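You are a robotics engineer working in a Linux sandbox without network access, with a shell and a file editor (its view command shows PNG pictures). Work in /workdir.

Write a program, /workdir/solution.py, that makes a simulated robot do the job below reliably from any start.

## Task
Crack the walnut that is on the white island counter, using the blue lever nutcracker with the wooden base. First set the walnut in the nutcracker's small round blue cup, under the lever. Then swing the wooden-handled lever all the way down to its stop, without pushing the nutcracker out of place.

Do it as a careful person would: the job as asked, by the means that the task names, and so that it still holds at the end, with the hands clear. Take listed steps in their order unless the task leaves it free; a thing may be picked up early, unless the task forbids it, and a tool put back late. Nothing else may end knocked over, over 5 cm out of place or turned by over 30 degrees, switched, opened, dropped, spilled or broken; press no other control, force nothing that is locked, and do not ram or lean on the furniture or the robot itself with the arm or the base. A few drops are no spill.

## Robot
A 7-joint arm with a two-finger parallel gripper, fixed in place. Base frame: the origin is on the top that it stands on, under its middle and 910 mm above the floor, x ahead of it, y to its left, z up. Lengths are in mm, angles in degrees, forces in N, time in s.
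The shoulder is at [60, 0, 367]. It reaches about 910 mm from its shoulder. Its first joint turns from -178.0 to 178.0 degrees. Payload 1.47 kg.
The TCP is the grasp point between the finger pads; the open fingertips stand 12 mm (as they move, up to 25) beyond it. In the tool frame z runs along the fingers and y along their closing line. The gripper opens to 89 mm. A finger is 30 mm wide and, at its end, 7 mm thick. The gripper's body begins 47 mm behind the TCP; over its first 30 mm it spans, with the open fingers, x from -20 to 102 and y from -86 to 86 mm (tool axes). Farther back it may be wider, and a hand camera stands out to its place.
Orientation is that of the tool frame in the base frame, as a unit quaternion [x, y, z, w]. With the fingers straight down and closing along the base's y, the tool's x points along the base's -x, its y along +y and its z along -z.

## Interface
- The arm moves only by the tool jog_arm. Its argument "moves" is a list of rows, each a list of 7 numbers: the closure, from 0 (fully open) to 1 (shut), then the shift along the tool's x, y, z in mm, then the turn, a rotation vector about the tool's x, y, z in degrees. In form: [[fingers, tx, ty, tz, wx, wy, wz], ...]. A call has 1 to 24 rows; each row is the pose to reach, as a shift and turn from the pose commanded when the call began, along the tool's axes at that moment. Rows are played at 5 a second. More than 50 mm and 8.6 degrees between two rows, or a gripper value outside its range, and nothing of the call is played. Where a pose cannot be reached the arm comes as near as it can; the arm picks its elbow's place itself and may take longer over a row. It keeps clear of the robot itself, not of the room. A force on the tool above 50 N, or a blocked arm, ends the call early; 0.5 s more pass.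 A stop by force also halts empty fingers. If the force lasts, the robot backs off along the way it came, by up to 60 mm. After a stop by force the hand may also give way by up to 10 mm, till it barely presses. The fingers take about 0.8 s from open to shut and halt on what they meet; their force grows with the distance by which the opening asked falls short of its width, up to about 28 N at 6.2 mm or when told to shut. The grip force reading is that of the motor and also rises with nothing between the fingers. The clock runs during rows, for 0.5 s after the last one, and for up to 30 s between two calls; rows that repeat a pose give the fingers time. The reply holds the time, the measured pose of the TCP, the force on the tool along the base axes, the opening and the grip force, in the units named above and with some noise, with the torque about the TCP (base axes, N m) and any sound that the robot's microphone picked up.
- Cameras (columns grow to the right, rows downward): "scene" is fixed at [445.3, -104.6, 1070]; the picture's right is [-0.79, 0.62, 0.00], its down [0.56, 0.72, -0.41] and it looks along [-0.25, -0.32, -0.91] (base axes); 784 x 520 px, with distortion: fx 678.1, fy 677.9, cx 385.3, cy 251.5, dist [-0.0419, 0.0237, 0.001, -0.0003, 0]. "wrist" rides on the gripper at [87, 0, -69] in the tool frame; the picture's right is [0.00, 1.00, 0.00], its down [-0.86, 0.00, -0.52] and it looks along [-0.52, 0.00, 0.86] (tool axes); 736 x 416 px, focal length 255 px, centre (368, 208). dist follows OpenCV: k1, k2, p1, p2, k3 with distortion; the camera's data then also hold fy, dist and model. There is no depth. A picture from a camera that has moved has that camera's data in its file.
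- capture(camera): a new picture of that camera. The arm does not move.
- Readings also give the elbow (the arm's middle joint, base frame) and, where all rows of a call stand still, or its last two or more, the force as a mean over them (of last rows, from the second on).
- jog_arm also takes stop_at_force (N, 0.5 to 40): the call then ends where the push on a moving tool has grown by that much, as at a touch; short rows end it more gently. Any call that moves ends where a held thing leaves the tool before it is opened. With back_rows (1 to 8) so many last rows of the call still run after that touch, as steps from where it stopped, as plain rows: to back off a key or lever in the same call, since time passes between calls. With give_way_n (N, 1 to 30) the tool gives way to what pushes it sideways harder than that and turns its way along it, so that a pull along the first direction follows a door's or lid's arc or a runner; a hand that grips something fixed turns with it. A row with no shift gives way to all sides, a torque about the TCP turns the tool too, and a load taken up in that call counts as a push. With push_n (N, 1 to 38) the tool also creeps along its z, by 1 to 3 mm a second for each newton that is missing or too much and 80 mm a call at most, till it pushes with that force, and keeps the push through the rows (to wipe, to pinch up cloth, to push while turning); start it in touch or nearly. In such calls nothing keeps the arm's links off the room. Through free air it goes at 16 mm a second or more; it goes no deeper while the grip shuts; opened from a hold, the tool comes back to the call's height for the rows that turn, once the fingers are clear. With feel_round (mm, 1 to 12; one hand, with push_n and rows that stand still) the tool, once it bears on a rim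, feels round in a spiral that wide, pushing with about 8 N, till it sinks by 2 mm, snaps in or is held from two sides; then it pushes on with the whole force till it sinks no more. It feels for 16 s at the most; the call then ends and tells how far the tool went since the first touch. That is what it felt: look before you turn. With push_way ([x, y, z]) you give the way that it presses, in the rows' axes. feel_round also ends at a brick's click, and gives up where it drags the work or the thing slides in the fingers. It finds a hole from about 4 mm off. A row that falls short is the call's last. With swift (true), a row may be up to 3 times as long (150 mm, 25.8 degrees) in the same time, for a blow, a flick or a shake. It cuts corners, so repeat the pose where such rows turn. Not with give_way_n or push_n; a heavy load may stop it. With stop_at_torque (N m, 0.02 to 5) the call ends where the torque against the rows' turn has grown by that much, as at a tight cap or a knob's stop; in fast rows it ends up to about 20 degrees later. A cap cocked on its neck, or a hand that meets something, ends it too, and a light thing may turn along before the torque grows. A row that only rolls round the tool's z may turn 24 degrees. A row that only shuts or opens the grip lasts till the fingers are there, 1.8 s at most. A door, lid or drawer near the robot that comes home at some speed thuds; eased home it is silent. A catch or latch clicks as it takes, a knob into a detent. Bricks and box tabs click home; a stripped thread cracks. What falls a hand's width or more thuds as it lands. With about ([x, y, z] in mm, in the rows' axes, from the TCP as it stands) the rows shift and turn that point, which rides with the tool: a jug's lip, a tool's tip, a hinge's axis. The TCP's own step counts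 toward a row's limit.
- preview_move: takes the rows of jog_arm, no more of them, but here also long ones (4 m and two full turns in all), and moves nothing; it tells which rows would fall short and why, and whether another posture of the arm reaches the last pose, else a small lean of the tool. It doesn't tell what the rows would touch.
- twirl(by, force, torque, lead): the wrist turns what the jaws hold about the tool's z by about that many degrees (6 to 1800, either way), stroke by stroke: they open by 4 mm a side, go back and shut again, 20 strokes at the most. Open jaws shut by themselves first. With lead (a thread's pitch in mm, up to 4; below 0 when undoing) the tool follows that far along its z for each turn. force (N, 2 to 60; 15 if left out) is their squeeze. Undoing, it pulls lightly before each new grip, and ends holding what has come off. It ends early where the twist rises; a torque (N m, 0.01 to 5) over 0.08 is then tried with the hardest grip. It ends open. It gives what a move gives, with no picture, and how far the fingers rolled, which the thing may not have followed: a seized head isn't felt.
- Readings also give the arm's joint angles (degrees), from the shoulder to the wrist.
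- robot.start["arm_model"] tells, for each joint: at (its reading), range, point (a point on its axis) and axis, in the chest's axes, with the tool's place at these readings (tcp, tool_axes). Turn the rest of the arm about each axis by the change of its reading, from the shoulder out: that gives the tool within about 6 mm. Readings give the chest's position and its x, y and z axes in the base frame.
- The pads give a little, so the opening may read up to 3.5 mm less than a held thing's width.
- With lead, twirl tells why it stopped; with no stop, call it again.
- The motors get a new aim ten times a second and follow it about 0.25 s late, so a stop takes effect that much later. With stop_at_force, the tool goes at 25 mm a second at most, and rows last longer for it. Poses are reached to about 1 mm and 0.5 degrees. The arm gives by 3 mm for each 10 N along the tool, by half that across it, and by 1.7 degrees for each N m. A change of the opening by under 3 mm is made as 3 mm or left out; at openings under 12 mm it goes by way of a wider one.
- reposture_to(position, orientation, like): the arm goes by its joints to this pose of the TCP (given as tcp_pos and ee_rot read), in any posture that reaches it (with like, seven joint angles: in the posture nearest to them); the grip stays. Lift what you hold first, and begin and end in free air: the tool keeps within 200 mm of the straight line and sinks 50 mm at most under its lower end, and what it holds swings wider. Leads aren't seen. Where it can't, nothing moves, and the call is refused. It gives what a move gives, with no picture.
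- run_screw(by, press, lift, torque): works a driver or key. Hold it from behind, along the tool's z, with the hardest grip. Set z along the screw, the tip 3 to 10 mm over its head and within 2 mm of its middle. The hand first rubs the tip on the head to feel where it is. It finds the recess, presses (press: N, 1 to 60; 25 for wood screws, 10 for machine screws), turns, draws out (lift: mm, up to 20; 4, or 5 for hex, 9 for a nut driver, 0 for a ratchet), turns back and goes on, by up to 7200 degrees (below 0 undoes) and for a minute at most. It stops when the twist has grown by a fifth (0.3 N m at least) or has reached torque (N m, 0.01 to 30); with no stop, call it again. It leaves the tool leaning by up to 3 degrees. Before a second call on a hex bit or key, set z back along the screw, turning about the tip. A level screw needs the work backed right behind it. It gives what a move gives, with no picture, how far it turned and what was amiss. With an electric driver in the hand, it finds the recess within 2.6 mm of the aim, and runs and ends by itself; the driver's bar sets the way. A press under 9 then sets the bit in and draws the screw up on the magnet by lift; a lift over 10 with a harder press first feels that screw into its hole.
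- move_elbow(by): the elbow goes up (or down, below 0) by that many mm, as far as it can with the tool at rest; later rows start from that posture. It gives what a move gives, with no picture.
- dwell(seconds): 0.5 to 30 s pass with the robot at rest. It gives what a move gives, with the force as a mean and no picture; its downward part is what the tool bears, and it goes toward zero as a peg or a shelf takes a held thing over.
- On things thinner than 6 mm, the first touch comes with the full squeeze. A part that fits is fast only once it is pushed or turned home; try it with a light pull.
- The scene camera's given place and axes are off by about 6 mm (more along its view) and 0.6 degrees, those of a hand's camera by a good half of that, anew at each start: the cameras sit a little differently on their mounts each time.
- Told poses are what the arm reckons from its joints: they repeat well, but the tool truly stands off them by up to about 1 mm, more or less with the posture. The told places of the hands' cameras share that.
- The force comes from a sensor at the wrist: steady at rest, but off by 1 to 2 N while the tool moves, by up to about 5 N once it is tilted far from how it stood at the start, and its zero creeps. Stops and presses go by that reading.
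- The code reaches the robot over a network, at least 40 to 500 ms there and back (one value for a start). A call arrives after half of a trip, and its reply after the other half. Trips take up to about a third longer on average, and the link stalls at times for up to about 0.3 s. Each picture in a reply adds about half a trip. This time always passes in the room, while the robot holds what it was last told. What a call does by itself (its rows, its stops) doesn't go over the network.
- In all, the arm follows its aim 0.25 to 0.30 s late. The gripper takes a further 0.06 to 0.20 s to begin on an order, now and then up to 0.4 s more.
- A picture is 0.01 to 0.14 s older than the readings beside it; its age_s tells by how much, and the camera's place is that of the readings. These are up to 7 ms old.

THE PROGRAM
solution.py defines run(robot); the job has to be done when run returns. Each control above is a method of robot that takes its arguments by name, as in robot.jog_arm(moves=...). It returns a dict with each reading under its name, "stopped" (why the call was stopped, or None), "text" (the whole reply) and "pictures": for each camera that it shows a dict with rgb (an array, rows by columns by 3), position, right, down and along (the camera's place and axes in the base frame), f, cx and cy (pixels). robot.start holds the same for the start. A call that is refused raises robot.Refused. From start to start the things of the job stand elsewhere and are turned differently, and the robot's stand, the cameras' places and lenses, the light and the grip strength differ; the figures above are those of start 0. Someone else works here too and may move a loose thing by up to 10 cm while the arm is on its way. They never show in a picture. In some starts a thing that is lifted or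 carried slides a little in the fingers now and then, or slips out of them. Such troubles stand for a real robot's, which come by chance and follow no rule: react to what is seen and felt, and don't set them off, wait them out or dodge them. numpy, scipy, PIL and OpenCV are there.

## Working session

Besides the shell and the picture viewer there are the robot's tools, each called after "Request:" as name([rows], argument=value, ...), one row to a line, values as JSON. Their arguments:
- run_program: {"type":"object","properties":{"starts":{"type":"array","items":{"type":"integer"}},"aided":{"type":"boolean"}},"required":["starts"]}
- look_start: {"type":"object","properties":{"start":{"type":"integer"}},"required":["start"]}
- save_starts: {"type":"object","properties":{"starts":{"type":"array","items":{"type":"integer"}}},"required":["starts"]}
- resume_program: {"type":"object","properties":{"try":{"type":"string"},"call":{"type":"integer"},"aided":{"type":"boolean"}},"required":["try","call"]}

Start 0 reads:
clock: 0.0
tcp_pos: [101.8, -391.3, 475.7]
ee_rot: [-0.001, 1.0, 0.0, 0.0]
ft_force: [0.0, 0.0, 0.0]
torque: [0.0, 0.0, 0.0]
gripper_width: 88.8
grip_force: 0.1
joint angles: [-90.0, -15.8, 5.1, 108.8, 1.4, 86.9, 94.7]
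elbow: [65.0, 29.0, 663.1]
chest position: [0.0, 0.1, 367.1]
chest axes: [[1.0, 0.0004, 0.0], [-0.0004, 1.0, 0.0], [0.0, 0.0, 1.0]]
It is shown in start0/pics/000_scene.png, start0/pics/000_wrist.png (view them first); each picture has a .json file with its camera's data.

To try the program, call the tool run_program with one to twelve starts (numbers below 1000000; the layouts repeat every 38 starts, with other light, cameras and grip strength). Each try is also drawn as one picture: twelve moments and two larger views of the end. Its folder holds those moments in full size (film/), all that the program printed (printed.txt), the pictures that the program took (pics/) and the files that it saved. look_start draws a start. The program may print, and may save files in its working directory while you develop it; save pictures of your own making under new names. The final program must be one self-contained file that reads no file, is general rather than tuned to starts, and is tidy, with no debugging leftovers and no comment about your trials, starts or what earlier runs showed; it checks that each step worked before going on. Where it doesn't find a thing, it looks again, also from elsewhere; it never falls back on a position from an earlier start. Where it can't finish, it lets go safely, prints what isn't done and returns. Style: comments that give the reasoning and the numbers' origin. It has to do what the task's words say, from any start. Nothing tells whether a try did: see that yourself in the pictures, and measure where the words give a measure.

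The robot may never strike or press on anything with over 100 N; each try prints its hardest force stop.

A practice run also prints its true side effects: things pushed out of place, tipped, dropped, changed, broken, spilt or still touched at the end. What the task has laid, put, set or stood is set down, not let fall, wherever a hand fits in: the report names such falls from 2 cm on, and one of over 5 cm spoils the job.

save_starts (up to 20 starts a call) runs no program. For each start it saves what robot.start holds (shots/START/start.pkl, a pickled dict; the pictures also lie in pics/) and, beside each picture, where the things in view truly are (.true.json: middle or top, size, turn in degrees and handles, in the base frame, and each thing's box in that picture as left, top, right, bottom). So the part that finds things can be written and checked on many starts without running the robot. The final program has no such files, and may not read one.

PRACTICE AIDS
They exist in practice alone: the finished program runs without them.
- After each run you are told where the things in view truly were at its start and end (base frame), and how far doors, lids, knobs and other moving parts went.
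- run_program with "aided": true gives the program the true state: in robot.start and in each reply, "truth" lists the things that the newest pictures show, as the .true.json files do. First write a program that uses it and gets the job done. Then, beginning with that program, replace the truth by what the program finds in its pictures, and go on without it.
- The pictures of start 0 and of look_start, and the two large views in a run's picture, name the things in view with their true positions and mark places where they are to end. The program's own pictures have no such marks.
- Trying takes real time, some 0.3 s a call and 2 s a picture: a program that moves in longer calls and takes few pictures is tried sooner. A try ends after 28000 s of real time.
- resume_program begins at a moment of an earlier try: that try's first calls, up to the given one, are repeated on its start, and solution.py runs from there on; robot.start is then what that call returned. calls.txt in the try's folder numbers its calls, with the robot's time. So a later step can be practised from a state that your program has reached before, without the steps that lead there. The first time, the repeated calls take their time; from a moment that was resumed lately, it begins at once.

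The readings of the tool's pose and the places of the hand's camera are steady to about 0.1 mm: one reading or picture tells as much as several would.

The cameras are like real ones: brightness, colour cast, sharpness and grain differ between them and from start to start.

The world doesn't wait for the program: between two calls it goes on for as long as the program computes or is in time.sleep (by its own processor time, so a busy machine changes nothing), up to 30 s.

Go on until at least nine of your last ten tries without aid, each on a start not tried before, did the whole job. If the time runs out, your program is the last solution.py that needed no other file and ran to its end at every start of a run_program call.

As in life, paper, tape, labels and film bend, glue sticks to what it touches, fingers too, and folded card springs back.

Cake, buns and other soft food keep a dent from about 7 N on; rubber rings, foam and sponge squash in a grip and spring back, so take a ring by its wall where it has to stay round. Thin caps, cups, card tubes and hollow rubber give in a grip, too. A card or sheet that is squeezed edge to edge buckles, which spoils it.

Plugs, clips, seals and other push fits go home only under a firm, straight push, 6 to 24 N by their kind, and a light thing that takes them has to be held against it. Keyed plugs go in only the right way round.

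```bash
cd /workdir; ls -laR . | head -50; cat start0/pics/*.json; nproc; python3 -c "import cv2, scipy, numpy; print(cv2.__version__, scipy.__version__, numpy.__version__)"
```

```text
.:
total 16
drwxr-xr-x  4 agent agent 4096 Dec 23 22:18 .
drwxr-xr-x 22 root  root  4096 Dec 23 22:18 ..
drwxr-xr-x  2 agent agent 4096 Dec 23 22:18 pics
drwxr-xr-x  3 agent agent 4096 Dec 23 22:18 start0

./pics:
total 8
drwxr-xr-x 2 agent agent 4096 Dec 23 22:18 .
drwxr-xr-x 4 agent agent 4096 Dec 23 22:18 ..

./start0:
total 12
drwxr-xr-x 3 agent agent 4096 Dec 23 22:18 .
drwxr-xr-x 4 agent agent 4096 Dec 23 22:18 ..
drwxr-xr-x 2 agent agent 4096 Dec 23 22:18 pics

./start0/pics:
total 1016
drwxr-xr-x 2 agent agent   4096 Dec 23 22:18 .
drwxr-xr-x 3 agent agent   4096 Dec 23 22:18 ..
-rw-r--r-- 1 agent agent    274 Jan  1  1970 000_scene.json
-rw-r--r-- 1 agent agent 606905 Jan  1  1970 000_scene.png
-rw-r--r-- 1 agent agent    193 Jan  1  1970 000_wrist.json
-rw-r--r-- 1 agent agent 409678 Jan  1  1970 000_wrist.png
{"position": [445.3, -104.6, 1070.0], "right": [-0.7862, 0.618, 0.0], "down": [0.5646, 0.7183, -0.4066], "along": [-0.2512, -0.3196, -0.9136], "f": 678.1, "cx": 385.3, "cy": 251.5, "fy": 677.9, "dist": [-0.0419, 0.0237, 0.001, -0.0003, 0], "model": "radial", "age_s": 0.073}{"position": [14.3, -391.0, 544.1], "right": [-0.0009, 1.0, -0.001], "down": [0.8562, 0.0013, 0.5165], "along": [0.5165, -0.0004, -0.8562], "f": 255.3, "cx": 368.0, "cy": 208.0, "age_s": 0.044}2
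4.12.0 1.16.1 2.3.5
```

View /workdir/start0/pics/000_scene.png

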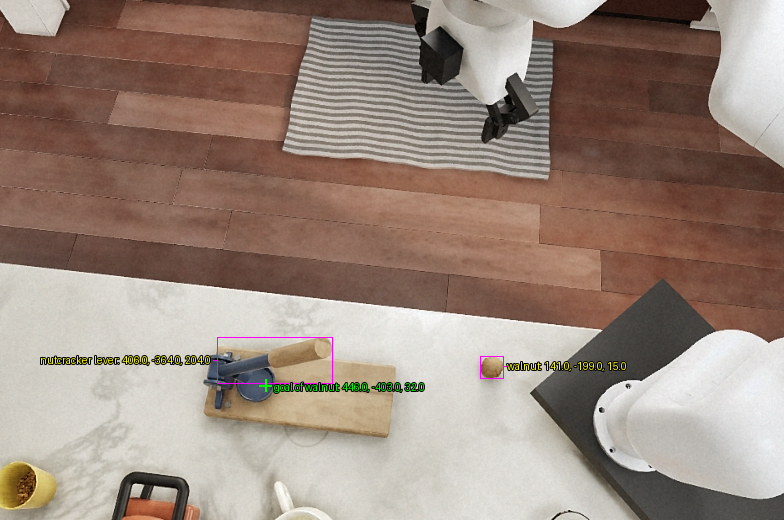

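View /workdir/start0/pics/000_wrist.png

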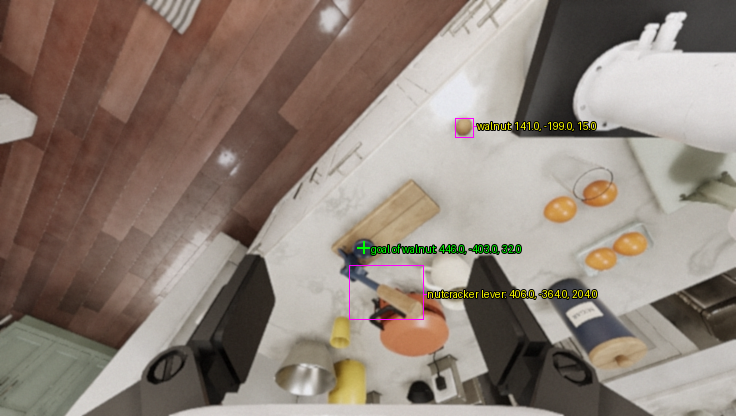

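Request:
save_starts(starts=[0,1,2,3,4,5,6,7,8,9,10,11,12,13,14,15,16,17,18,19])

```text
shots/0: start.pkl, pics/000_scene.true.json, pics/000_wrist.true.json
shots/1: start.pkl, pics/000_scene.true.json, pics/000_wrist.true.json
shots/2: start.pkl, pics/000_scene.true.json, pics/000_wrist.true.json
shots/3: start.pkl, pics/000_scene.true.json, pics/000_wrist.true.json
shots/4: start.pkl, pics/000_scene.true.json, pics/000_wrist.true.json
shots/5: start.pkl, pics/000_scene.true.json, pics/000_wrist.true.json
shots/6: start.pkl, pics/000_scene.true.json, pics/000_wrist.true.json
shots/7: start.pkl, pics/000_scene.true.json, pics/000_wrist.true.json
shots/8: start.pkl, pics/000_scene.true.json, pics/000_wrist.true.json
shots/9: start.pkl, pics/000_scene.true.json, pics/000_wrist.true.json
shots/10: start.pkl, pics/000_scene.true.json, pics/000_wrist.true.json
shots/11: start.pkl, pics/000_scene.true.json, pics/000_wrist.true.json
shots/12: start.pkl, pics/000_scene.true.json, pics/000_wrist.true.json
shots/13: start.pkl, pics/000_scene.true.json, pics/000_wrist.true.json
shots/14: start.pkl, pics/000_scene.true.json, pics/000_wrist.true.json
shots/15: start.pkl, pics/000_scene.true.json, pics/000_wrist.true.json
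shots/16: start.pkl, pics/000_scene.true.json, pics/000_wrist.true.json
shots/17: start.pkl, pics/000_scene.true.json, pics/000_wrist.true.json
shots/18: start.pkl, pics/000_scene.true.json, pics/000_wrist.true.json
shots/19: start.pkl, pics/000_scene.true.json, pics/000_wrist.true.json
```

Request:
look_start(start=1)

```text
clock: 0.0
tcp_pos: [197.2, -322.0, 458.4]
ee_rot: [-0.001, 1.0, 0.0, 0.0]
ft_force: [0.0, 0.0, 0.0]
torque: [0.0, 0.0, 0.0]
gripper_width: 88.7
grip_force: 0.0
joint angles: [-70.3, -24.5, 2.6, 119.1, 1.0, 85.5, 111.9]
elbow: [36.9, 70.1, 654.9]
chest position: [0.2, -0.0, 367.0]
chest axes: [[1.0, 0.0004, 0.0], [-0.0004, 1.0, 0.0], [0.0, 0.0, 1.0]]
pictures: runs/002_start1/pics/000_scene.png, runs/002_start1/pics/000_wrist.png
```

Request:
save_starts(starts=[20,21,22,23,24,25,26,27,28,29,30,31,32,33,34,35,36,37])

```text
shots/20: start.pkl, pics/000_scene.true.json, pics/000_wrist.true.json
shots/21: start.pkl, pics/000_scene.true.json, pics/000_wrist.true.json
shots/22: start.pkl, pics/000_scene.true.json, pics/000_wrist.true.json
shots/23: start.pkl, pics/000_scene.true.json, pics/000_wrist.true.json
shots/24: start.pkl, pics/000_scene.true.json, pics/000_wrist.true.json
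shots/25: start.pkl, pics/000_scene.true.json, pics/000_wrist.true.json
shots/26: start.pkl, pics/000_scene.true.json, pics/000_wrist.true.json
shots/27: start.pkl, pics/000_scene.true.json, pics/000_wrist.true.json
shots/28: start.pkl, pics/000_scene.true.json, pics/000_wrist.true.json
shots/29: start.pkl, pics/000_scene.true.json, pics/000_wrist.true.json
shots/30: start.pkl, pics/000_scene.true.json, pics/000_wrist.true.json
shots/31: start.pkl, pics/000_scene.true.json, pics/000_wrist.true.json
shots/32: start.pkl, pics/000_scene.true.json, pics/000_wrist.true.json
shots/33: start.pkl, pics/000_scene.true.json, pics/000_wrist.true.json
shots/34: start.pkl, pics/000_scene.true.json, pics/000_wrist.true.json
shots/35: start.pkl, pics/000_scene.true.json, pics/000_wrist.true.json
shots/36: start.pkl, pics/000_scene.true.json, pics/000_wrist.true.json
shots/37: start.pkl, pics/000_scene.true.json, pics/000_wrist.true.json
```

```bash
cd /workdir; ls shots/0 shots/0/pics; cat shots/0/pics/*.true.json; python3 -c "
import pickle
d=pickle.load(open('shots/0/start.pkl','rb'))
for k,v in d.items():
    if k=='pictures':
        for c,p in v.items(): print(c,{a:(b if a!='rgb' else b.shape) for a,b in p.items()})
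    else: print(k,repr(v))
"
```

```text
shots/0:
pics
start.pkl

shots/0/pics:
000_scene.json
000_scene.png
000_scene.true.json
000_wrist.json
000_wrist.png
000_wrist.true.json
{"time_s": 0.0, "things": [{"name": "walnut", "centre": [141.0, -199.0, 15.0], "size": [38.0, 33.0, 30.0], "yaw": -3.0, "tilt": 0, "foot_top_z": [0.0, 30.0], "box": [480, 356, 503, 378]}, {"name": "nutcracker anvil", "top": [446.0, -403.0, 32.0], "size": [46.0, 46.0], "yaw": -135.0}, {"name": "nutcracker lever", "centre": [406.0, -364.0, 204.0], "handles": [[382.0, -339.0, 247.0]], "moves": "turns", "axis": [-0.71, -0.71, 0.0], "pivot": [480.0, -437.0, 82.0], "now": -0.0, "shut_open": [0.0, 55.0], "box": [217, 337, 332, 383]}]}{"time_s": 0.0, "things": [{"name": "walnut", "centre": [141.0, -199.0, 15.0], "size": [38.0, 33.0, 30.0], "yaw": -3.0, "tilt": 0, "foot_top_z": [0.0, 30.0], "box": [455, 118, 473, 137]}, {"name": "nutcracker anvil", "top": [446.0, -403.0, 32.0], "size": [46.0, 46.0], "yaw": -135.0}, {"name": "nutcracker lever", "centre": [406.0, -364.0, 204.0], "handles": [[382.0, -339.0, 247.0]], "moves": "turns", "axis": [-0.71, -0.71, 0.0], "pivot": [480.0, -437.0, 82.0], "now": -0.0, "shut_open": [0.0, 55.0], "box": [349, 265, 423, 319]}]}stopped None
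text 'clock: 0.0\ntcp_pos: [101.8, -391.3, 475.7]\nee_rot: [-0.001, 1.0, 0.0, 0.0]\nft_force: [0.0, 0.0, 0.0]\ntorque: [0.0, 0.0, 0.0]\ngripper_width: 88.8\ngrip_force: 0.1\njoint angles: [-90.0, -15.8, 5.1, 108.8, 1.4, 86.9, 94.7]\nelbow: [65.0, 29.0, 663.1]\nchest position: [0.0, 0.1, 367.1]\nchest axes: [[1.0, 0.0004, 0.0], [-0.0004, 1.0, 0.0], [0.0, 0.0, 1.0]]'
clock 0.0
tcp_pos [101.8, -391.3, 475.7]
ee_rot [-0.001, 1.0, 0.0, 0.0]
ft_force [0.0, 0.0, 0.0]
torque [0.0, 0.0, 0.0]
gripper_width 88.8
grip_force 0.1
joint angles [-90.0, -15.8, 5.1, 108.8, 1.4, 86.9, 94.7]
elbow [65.0, 29.0, 663.1]
chest position [0.0, 0.1, 367.1]
chest axes [[1.0, 0.0004, 0.0], [-0.0004, 1.0, 0.0], [0.0, 0.0, 1.0]]
scene {'position': array([ 445.3, -104.6, 1070. ]), 'right': array([-0.7862,  0.618 ,  0.    ]), 'down': array([ 0.5646,  0.7183, -0.4066]), 'along': array([-0.2512, -0.3196, -0.9136]), 'f': 678.1, 'cx': 385.3, 'cy': 251.5, 'fy': 677.9, 'dist': array([-0.0419,  0.0237,  0.001 , -0.0003,  0.    ]), 'model': 'radial', 'age_s': 0.073, 'rgb': (520, 784, 3)}
wrist {'position': array([  14.3, -391. ,  544.1]), 'right': array([-9.e-04,  1.e+00, -1.e-03]), 'down': array([0.8562, 0.0013, 0.5165]), 'along': array([ 5.165e-01, -4.000e-04, -8.562e-01]), 'f': 255.3, 'cx': 368.0, 'cy': 208.0, 'age_s': 0.044, 'rgb': (416, 736, 3)}
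arm_model {'at': [-90.01, -15.79, 5.06, 108.75, 1.36, 86.93, 94.73], 'range': [[-175.0, 175.0], [-116.0, 118.0], [-175.0, 175.0], [-3.0, 181.0], [-175.0, 175.0], [-95.0, 178.0], [-175.0, 175.0]], 'point': [[60.0, 0.0, 0.0], [60.0, 0.0, 0.0], [60.0, 79.7, 282.0], [64.6, 29.4, 296.2], [95.4, -315.3, 355.5], [95.4, -315.3, 355.5], [101.7, -391.2, 258.6]], 'axis': [[0.0, 0.0, 1.0], [1.0, -0.0002, 0.0], [0.0001, 0.2721, 0.9623], [0.9961, 0.0846, -0.024], [0.0833, -0.9951, -0.0527], [0.9965, 0.0834, -0.0003], [-0.0002, -0.0008, -1.0]], 'slides': [False, False, False, False, False, False, False], 'tcp': [101.6, -391.3, 108.8], 'tool_axes': [[-1.0, -0.0009, 0.0002], [-0.0009, 1.0, -0.0008], [-0.0002, -0.0008, -1.0]]}
```

View /workdir/runs/002_start1/pics/000_scene.png

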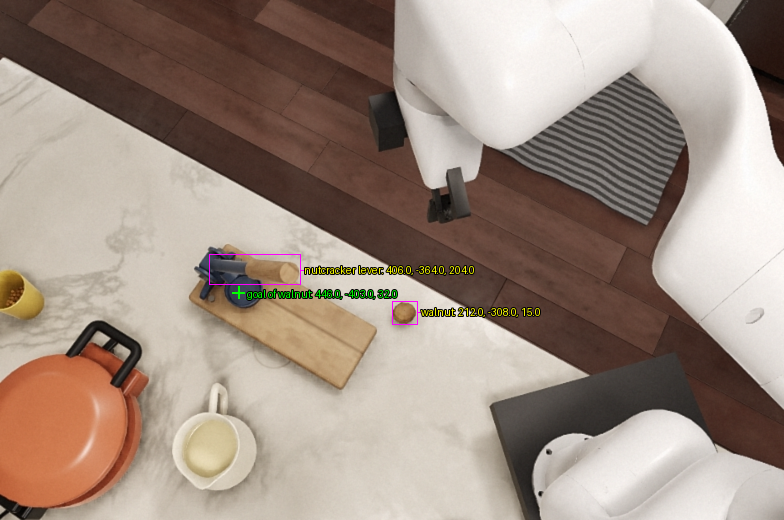

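```bash
cd /workdir; cat > tab.py <<'E'
import json,pickle,numpy as np,cv2
for s in range(38):
    d=pickle.load(open(f'shots/{s}/start.pkl','rb'))
    T={}
    vis={}
    for c in ('scene','wrist'):
        t=json.load(open(f'shots/{s}/pics/000_{c}.true.json'))['things']
        vis[c]=''.join(x['name'].split()[-1][0] for x in t)
        for x in t: T[x['name']]=x
    w=T.get('walnut',{});a=T.get('nutcracker anvil',{});l=T.get('nutcracker lever',{})
    print(s,vis,'W',w.get('centre'),w.get('size'),w.get('yaw'),'A',a.get('top'),a.get('size'),a.get('yaw'),'L',l.get('pivot'),l.get('handles'),l.get('now'),l.get('shut_open'),'tcp',d['tcp_pos'],'cam',d['pictures']['scene']['position'], [k for k in T if k not in('walnut','nutcracker anvil','nutcracker lever')])
for c,(w,h) in (('scene',(490,325)),('wrist',(490,277))):
  for k in range(0,38,20):
    ims=[]
    for s in range(k,k+20):
        if s<38:
            im=cv2.resize(cv2.imread(f'shots/{s}/pics/000_{c}.png'),(w,h),interpolation=cv2.INTER_AREA)
            cv2.putText(im,str(s),(5,25),0,0.8,(0,255,0),2)
        else: im=np.zeros((h,w,3),np.uint8)
        ims.append(im)
    cv2.imwrite(f'pics/sheet_{c}_{k}.jpg',np.vstack([np.hstack(ims[i:i+4]) for i in range(0,20,4)]))
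E
python3 tab.py
```

```text
0 {'scene': 'wal', 'wrist': 'wal'} W [141.0, -199.0, 15.0] [38.0, 33.0, 30.0] -3.0 A [446.0, -403.0, 32.0] [46.0, 46.0] -135.0 L [480.0, -437.0, 82.0] [[382.0, -339.0, 247.0]] -0.0 [0.0, 55.0] tcp [101.8, -391.3, 475.7] cam [ 445.3 -104.6 1070. ] []
1 {'scene': 'wal', 'wrist': 'wal'} W [212.0, -308.0, 15.0] [38.0, 33.0, 30.0] 178.0 A [446.0, -403.0, 32.0] [46.0, 46.0] -135.0 L [480.0, -437.0, 82.0] [[382.0, -339.0, 247.0]] -0.0 [0.0, 55.0] tcp [197.2, -322.0, 458.4] cam [ 309.3  -30.8 1031.9] []
2 {'scene': 'walljht', 'wrist': 'walljht'} W [120.0, -211.0, 15.0] [38.0, 33.0, 30.0] -93.0 A [446.0, -403.0, 32.0] [46.0, 46.0] -135.0 L [480.0, -437.0, 82.0] [[382.0, -339.0, 247.0]] -0.0 [0.0, 55.0] tcp [386.2, -27.0, 420.0] cam [ 479.2 -159.1 1091.9] ['canister lid', 'batter jug', 'orange half', 'small tumbler']
3 {'scene': 'wal', 'wrist': 'wal'} W [93.0, -196.0, 15.0] [38.0, 33.0, 30.0] -85.0 A [446.0, -403.0, 32.0] [46.0, 46.0] -135.0 L [480.0, -437.0, 82.0] [[382.0, -339.0, 247.0]] -0.0 [0.0, 55.0] tcp [193.9, -350.5, 503.8] cam [ 361.3 -132.2 1113.1] []
4 {'scene': 'waljn', 'wrist': 'waljn'} W [77.0, -159.0, 15.0] [38.0, 33.0, 30.0] -134.0 A [30.0, -600.0, 32.0] [46.0, 46.0] 180.0 L [30.0, -648.0, 82.0] [[30.0, -510.0, 247.0]] -0.0 [0.0, 55.0] tcp [105.4, -400.5, 423.1] cam [ 334.8 -464.8 1076.4] ['batter jug', 'nutcracker']
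5 {'scene': 'wal', 'wrist': 'wal'} W [248.0, -212.0, 15.0] [38.0, 33.0, 30.0] 33.0 A [446.0, -403.0, 32.0] [46.0, 46.0] -135.0 L [480.0, -437.0, 82.0] [[382.0, -339.0, 247.0]] -0.0 [0.0, 55.0] tcp [70.4, -488.2, 424.4] cam [ 451.1 -193.6 1057.2] []
6 {'scene': 'wal', 'wrist': 'wal'} W [155.0, -276.0, 15.0] [38.0, 33.0, 30.0] 43.0 A [481.0, -438.0, 32.0] [46.0, 46.0] -135.0 L [515.0, -472.0, 82.0] [[417.0, -374.0, 247.0]] -0.0 [0.0, 55.0] tcp [150.2, -407.8, 445.0] cam [ 391.6 -214.9 1101.6] []
7 {'scene': 'wal', 'wrist': 'wal'} W [163.0, -277.0, 15.0] [38.0, 33.0, 30.0] -18.0 A [445.0, -403.0, 32.0] [46.0, 46.0] -135.0 L [479.0, -437.0, 82.0] [[382.0, -339.0, 247.0]] -0.0 [0.0, 55.0] tcp [370.2, -240.6, 495.0] cam [ 135.8 -248.  1084.8] []
8 {'scene': 'wal', 'wrist': 'wal'} W [143.0, -298.0, 15.0] [38.0, 33.0, 30.0] -54.0 A [445.0, -403.0, 32.0] [46.0, 46.0] -135.0 L [479.0, -437.0, 82.0] [[382.0, -339.0, 247.0]] -0.0 [0.0, 55.0] tcp [164.1, -318.1, 456.2] cam [ 479.5  -63.3 1025.9] []
9 {'scene': 'wal', 'wrist': 'wal'} W [240.0, -293.0, 15.0] [38.0, 33.0, 30.0] -163.0 A [481.0, -438.0, 32.0] [46.0, 46.0] -135.0 L [515.0, -472.0, 82.0] [[417.0, -374.0, 247.0]] -0.0 [0.0, 55.0] tcp [410.4, -210.8, 511.7] cam [ 110.9 -433.5 1035. ] []
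10 {'scene': 'waljn', 'wrist': 'waljn'} W [175.0, -4.0, 15.0] [38.0, 33.0, 30.0] -100.0 A [446.0, -403.0, 32.0] [46.0, 46.0] -135.0 L [480.0, -437.0, 82.0] [[382.0, -339.0, 247.0]] -0.0 [0.0, 55.0] tcp [434.2, -265.4, 432.3] cam [ 212.1 -349.  1068.3] ['batter jug', 'nutcracker']
11 {'scene': 'waljn', 'wrist': 'waljn'} W [228.0, -69.0, 15.0] [38.0, 33.0, 30.0] -117.0 A [446.0, -403.0, 32.0] [46.0, 46.0] -135.0 L [480.0, -437.0, 82.0] [[382.0, -339.0, 247.0]] -0.0 [0.0, 55.0] tcp [379.0, -265.8, 445.6] cam [ 431.2   74.4 1073.7] ['batter jug', 'nutcracker']
12 {'scene': 'wall', 'wrist': 'wall'} W [168.0, -10.0, 15.0] [38.0, 33.0, 30.0] -34.0 A [446.0, -403.0, 32.0] [46.0, 46.0] -135.0 L [480.0, -437.0, 82.0] [[382.0, -339.0, 247.0]] -0.0 [0.0, 55.0] tcp [401.8, -29.8, 485.5] cam [ 310.8  -58.4 1078.1] ['canister lid']
13 {'scene': 'wal', 'wrist': 'wal'} W [337.0, -171.0, 15.0] [38.0, 33.0, 30.0] 178.0 A [481.0, -438.0, 32.0] [46.0, 46.0] -135.0 L [515.0, -472.0, 82.0] [[417.0, -375.0, 247.0]] -0.0 [0.0, 55.0] tcp [368.8, -237.4, 473.8] cam [ 223.3 -384.4 1064.6] []
14 {'scene': 'waljlht', 'wrist': 'waljlht'} W [86.0, -158.0, 15.0] [38.0, 33.0, 30.0] 41.0 A [30.0, -600.0, 32.0] [46.0, 46.0] 180.0 L [30.0, -648.0, 82.0] [[30.0, -510.0, 247.0]] -0.0 [0.0, 55.0] tcp [228.2, -357.8, 411.6] cam [ 396.6 -281.  1104.8] ['batter jug', 'canister lid', 'orange half', 'small tumbler']
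15 {'scene': 'waln', 'wrist': 'waln'} W [236.0, -377.0, 15.0] [38.0, 33.0, 30.0] 66.0 A [446.0, -403.0, 32.0] [46.0, 46.0] -135.0 L [480.0, -437.0, 82.0] [[382.0, -339.0, 247.0]] -0.0 [0.0, 55.0] tcp [295.1, -427.6, 447.2] cam [ 402.3 -192.9 1032.2] ['nutcracker']
16 {'scene': 'wal', 'wrist': 'wal'} W [160.0, -21.0, 15.0] [38.0, 33.0, 30.0] -79.0 A [446.0, -403.0, 32.0] [46.0, 46.0] -135.0 L [480.0, -437.0, 82.0] [[382.0, -339.0, 247.0]] -0.0 [0.0, 55.0] tcp [254.8, -269.8, 441.9] cam [ 410.9 -172.5 1077.5] []
17 {'scene': 'wal', 'wrist': 'wal'} W [258.0, -125.0, 15.0] [38.0, 33.0, 30.0] -164.0 A [445.0, -403.0, 32.0] [46.0, 46.0] -135.0 L [479.0, -437.0, 82.0] [[382.0, -339.0, 247.0]] -0.0 [0.0, 55.0] tcp [110.1, -344.6, 432.9] cam [ 409.3 -154.8 1080.1] []
18 {'scene': 'wal', 'wrist': 'wal'} W [187.0, -110.0, 15.0] [38.0, 33.0, 30.0] -24.0 A [445.0, -403.0, 32.0] [46.0, 46.0] -135.0 L [479.0, -437.0, 82.0] [[382.0, -339.0, 247.0]] -0.0 [0.0, 55.0] tcp [426.8, -230.7, 506.2] cam [-187.  -245.6 1387.3] []
19 {'scene': 'wal', 'wrist': 'wal'} W [313.0, -183.0, 15.0] [38.0, 33.0, 30.0] -35.0 A [481.0, -438.0, 32.0] [46.0, 46.0] -135.0 L [515.0, -472.0, 82.0] [[417.0, -374.0, 247.0]] -0.0 [0.0, 55.0] tcp [397.0, -333.4, 489.6] cam [ 636.3 -152.5 1020.2] []
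20 {'scene': 'walj', 'wrist': 'walj'} W [165.0, -42.0, 15.0] [38.0, 33.0, 30.0] 93.0 A [481.0, -438.0, 32.0] [46.0, 46.0] -135.0 L [515.0, -472.0, 82.0] [[417.0, -374.0, 247.0]] -0.0 [0.0, 55.0] tcp [427.6, -157.1, 477.6] cam [ 621.1  -35.9 1030.9] ['batter jug']
21 {'scene': 'wal', 'wrist': 'wal'} W [46.0, -193.0, 15.0] [38.0, 33.0, 30.0] -104.0 A [30.0, -650.0, 32.0] [46.0, 46.0] 180.0 L [30.0, -698.0, 82.0] [[30.0, -560.0, 247.0]] -0.0 [0.0, 55.0] tcp [-291.2, -359.7, 434.3] cam [-254.6 -425.3 1164.8] []
22 {'scene': 'walnj', 'wrist': 'walnj'} W [27.0, -187.0, 15.0] [38.0, 33.0, 30.0] 38.0 A [30.0, -600.0, 32.0] [46.0, 46.0] 180.0 L [30.0, -648.0, 82.0] [[30.0, -510.0, 247.0]] -0.0 [0.0, 55.0] tcp [26.5, -415.1, 410.0] cam [ 169.1 -302.6 1124.1] ['nutcracker', 'batter jug']
23 {'scene': 'wal', 'wrist': 'wal'} W [284.0, -114.0, 15.0] [38.0, 33.0, 30.0] -80.0 A [481.0, -438.0, 32.0] [46.0, 46.0] -135.0 L [515.0, -472.0, 82.0] [[417.0, -375.0, 247.0]] -0.0 [0.0, 55.0] tcp [187.1, -461.6, 497.7] cam [ 440.1 -120.3 1085.6] []
24 {'scene': 'walnj', 'wrist': 'walnj'} W [86.0, -190.0, 15.0] [38.0, 33.0, 30.0] -15.0 A [446.0, -403.0, 32.0] [46.0, 46.0] -135.0 L [480.0, -437.0, 82.0] [[382.0, -339.0, 247.0]] -0.0 [0.0, 55.0] tcp [344.2, -309.3, 422.9] cam [ 110.8 -522.  1080.1] ['nutcracker', 'batter jug']
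25 {'scene': 'wal', 'wrist': 'wal'} W [159.0, -59.0, 15.0] [38.0, 33.0, 30.0] -164.0 A [481.0, -438.0, 32.0] [46.0, 46.0] -135.0 L [515.0, -472.0, 82.0] [[417.0, -375.0, 247.0]] -0.0 [0.0, 55.0] tcp [191.3, -369.2, 489.5] cam [ 404.5  -65.2 1059.4] []
26 {'scene': 'walj', 'wrist': 'walj'} W [233.0, -112.0, 15.0] [38.0, 33.0, 30.0] -113.0 A [446.0, -403.0, 32.0] [46.0, 46.0] -135.0 L [480.0, -437.0, 82.0] [[382.0, -339.0, 247.0]] -0.0 [0.0, 55.0] tcp [406.5, -290.4, 464.4] cam [  46.1 -270.  1079.4] ['batter jug']
27 {'scene': 'wal', 'wrist': 'wal'} W [203.0, -367.0, 15.0] [38.0, 33.0, 30.0] -33.0 A [481.0, -438.0, 32.0] [46.0, 46.0] -135.0 L [515.0, -472.0, 82.0] [[417.0, -374.0, 247.0]] -0.0 [0.0, 55.0] tcp [188.1, -324.4, 452.2] cam [ 418.3 -108.3 1039. ] []
28 {'scene': 'waln', 'wrist': 'waln'} W [104.0, -243.0, 15.0] [38.0, 33.0, 30.0] -88.0 A [445.0, -403.0, 32.0] [46.0, 46.0] -135.0 L [479.0, -437.0, 82.0] [[382.0, -339.0, 247.0]] -0.0 [0.0, 55.0] tcp [252.4, -394.7, 431.2] cam [ 395.4 -151.5 1092.3] ['nutcracker']
29 {'scene': 'wal', 'wrist': 'wal'} W [201.0, -247.0, 15.0] [38.0, 33.0, 30.0] -156.0 A [481.0, -438.0, 32.0] [46.0, 46.0] -135.0 L [515.0, -472.0, 82.0] [[417.0, -375.0, 247.0]] -0.0 [0.0, 55.0] tcp [388.9, -124.2, 497.2] cam [ 224.1 -394.3 1079.9] []
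30 {'scene': 'walj', 'wrist': 'walj'} W [304.0, -117.0, 15.0] [38.0, 33.0, 30.0] -104.0 A [481.0, -438.0, 32.0] [46.0, 46.0] -135.0 L [515.0, -472.0, 82.0] [[417.0, -374.0, 247.0]] -0.0 [0.0, 55.0] tcp [445.6, -188.9, 469.9] cam [ 334.5 -124.6 1109.1] ['batter jug']
31 {'scene': 'wal', 'wrist': 'wal'} W [286.0, -148.0, 15.0] [38.0, 33.0, 30.0] -122.0 A [446.0, -403.0, 32.0] [46.0, 46.0] -135.0 L [480.0, -437.0, 82.0] [[382.0, -339.0, 247.0]] -0.0 [0.0, 55.0] tcp [292.3, -273.8, 472.3] cam [ 298.6 -114.2 1083.1] []
32 {'scene': 'wal', 'wrist': 'wal'} W [93.0, -170.0, 15.0] [38.0, 33.0, 30.0] -145.0 A [481.0, -438.0, 32.0] [46.0, 46.0] -135.0 L [515.0, -472.0, 82.0] [[417.0, -375.0, 247.0]] -0.0 [0.0, 55.0] tcp [307.8, -316.6, 483.0] cam [ 426.2 -182.5 1133. ] []
33 {'scene': 'walj', 'wrist': 'walj'} W [165.0, -24.0, 15.0] [38.0, 33.0, 30.0] 171.0 A [446.0, -403.0, 32.0] [46.0, 46.0] -135.0 L [480.0, -437.0, 82.0] [[382.0, -339.0, 247.0]] -0.0 [0.0, 55.0] tcp [406.1, -189.7, 436.2] cam [ 527.8 -119.8 1050.3] ['batter jug']
34 {'scene': 'wal', 'wrist': 'wal'} W [61.0, -191.0, 15.0] [38.0, 33.0, 30.0] 111.0 A [446.0, -403.0, 32.0] [46.0, 46.0] -135.0 L [480.0, -437.0, 82.0] [[382.0, -339.0, 247.0]] -0.0 [0.0, 55.0] tcp [229.0, -346.2, 519.2] cam [ 470.1 -147.3 1092.5] []
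35 {'scene': 'walj', 'wrist': 'walj'} W [180.0, -193.0, 15.0] [38.0, 33.0, 30.0] -1.0 A [481.0, -438.0, 32.0] [46.0, 46.0] -135.0 L [515.0, -472.0, 82.0] [[417.0, -375.0, 247.0]] -0.0 [0.0, 55.0] tcp [487.1, -215.7, 484.3] cam [ 235.1 -504.9 1061.5] ['batter jug']
36 {'scene': 'waljn', 'wrist': 'waljn'} W [229.0, -378.0, 15.0] [38.0, 33.0, 30.0] 153.0 A [446.0, -403.0, 32.0] [46.0, 46.0] -135.0 L [480.0, -437.0, 82.0] [[382.0, -339.0, 247.0]] -0.0 [0.0, 55.0] tcp [361.4, -258.9, 440.1] cam [ 167.3 -404.3 1040.7] ['batter jug', 'nutcracker']
37 {'scene': 'wal', 'wrist': 'wal'} W [180.0, -323.0, 15.0] [38.0, 33.0, 30.0] 133.0 A [446.0, -403.0, 32.0] [46.0, 46.0] -135.0 L [480.0, -437.0, 82.0] [[382.0, -339.0, 247.0]] -0.0 [0.0, 55.0] tcp [315.7, -200.0, 477.5] cam [ -23.8 -397.1 1019.8] []
```

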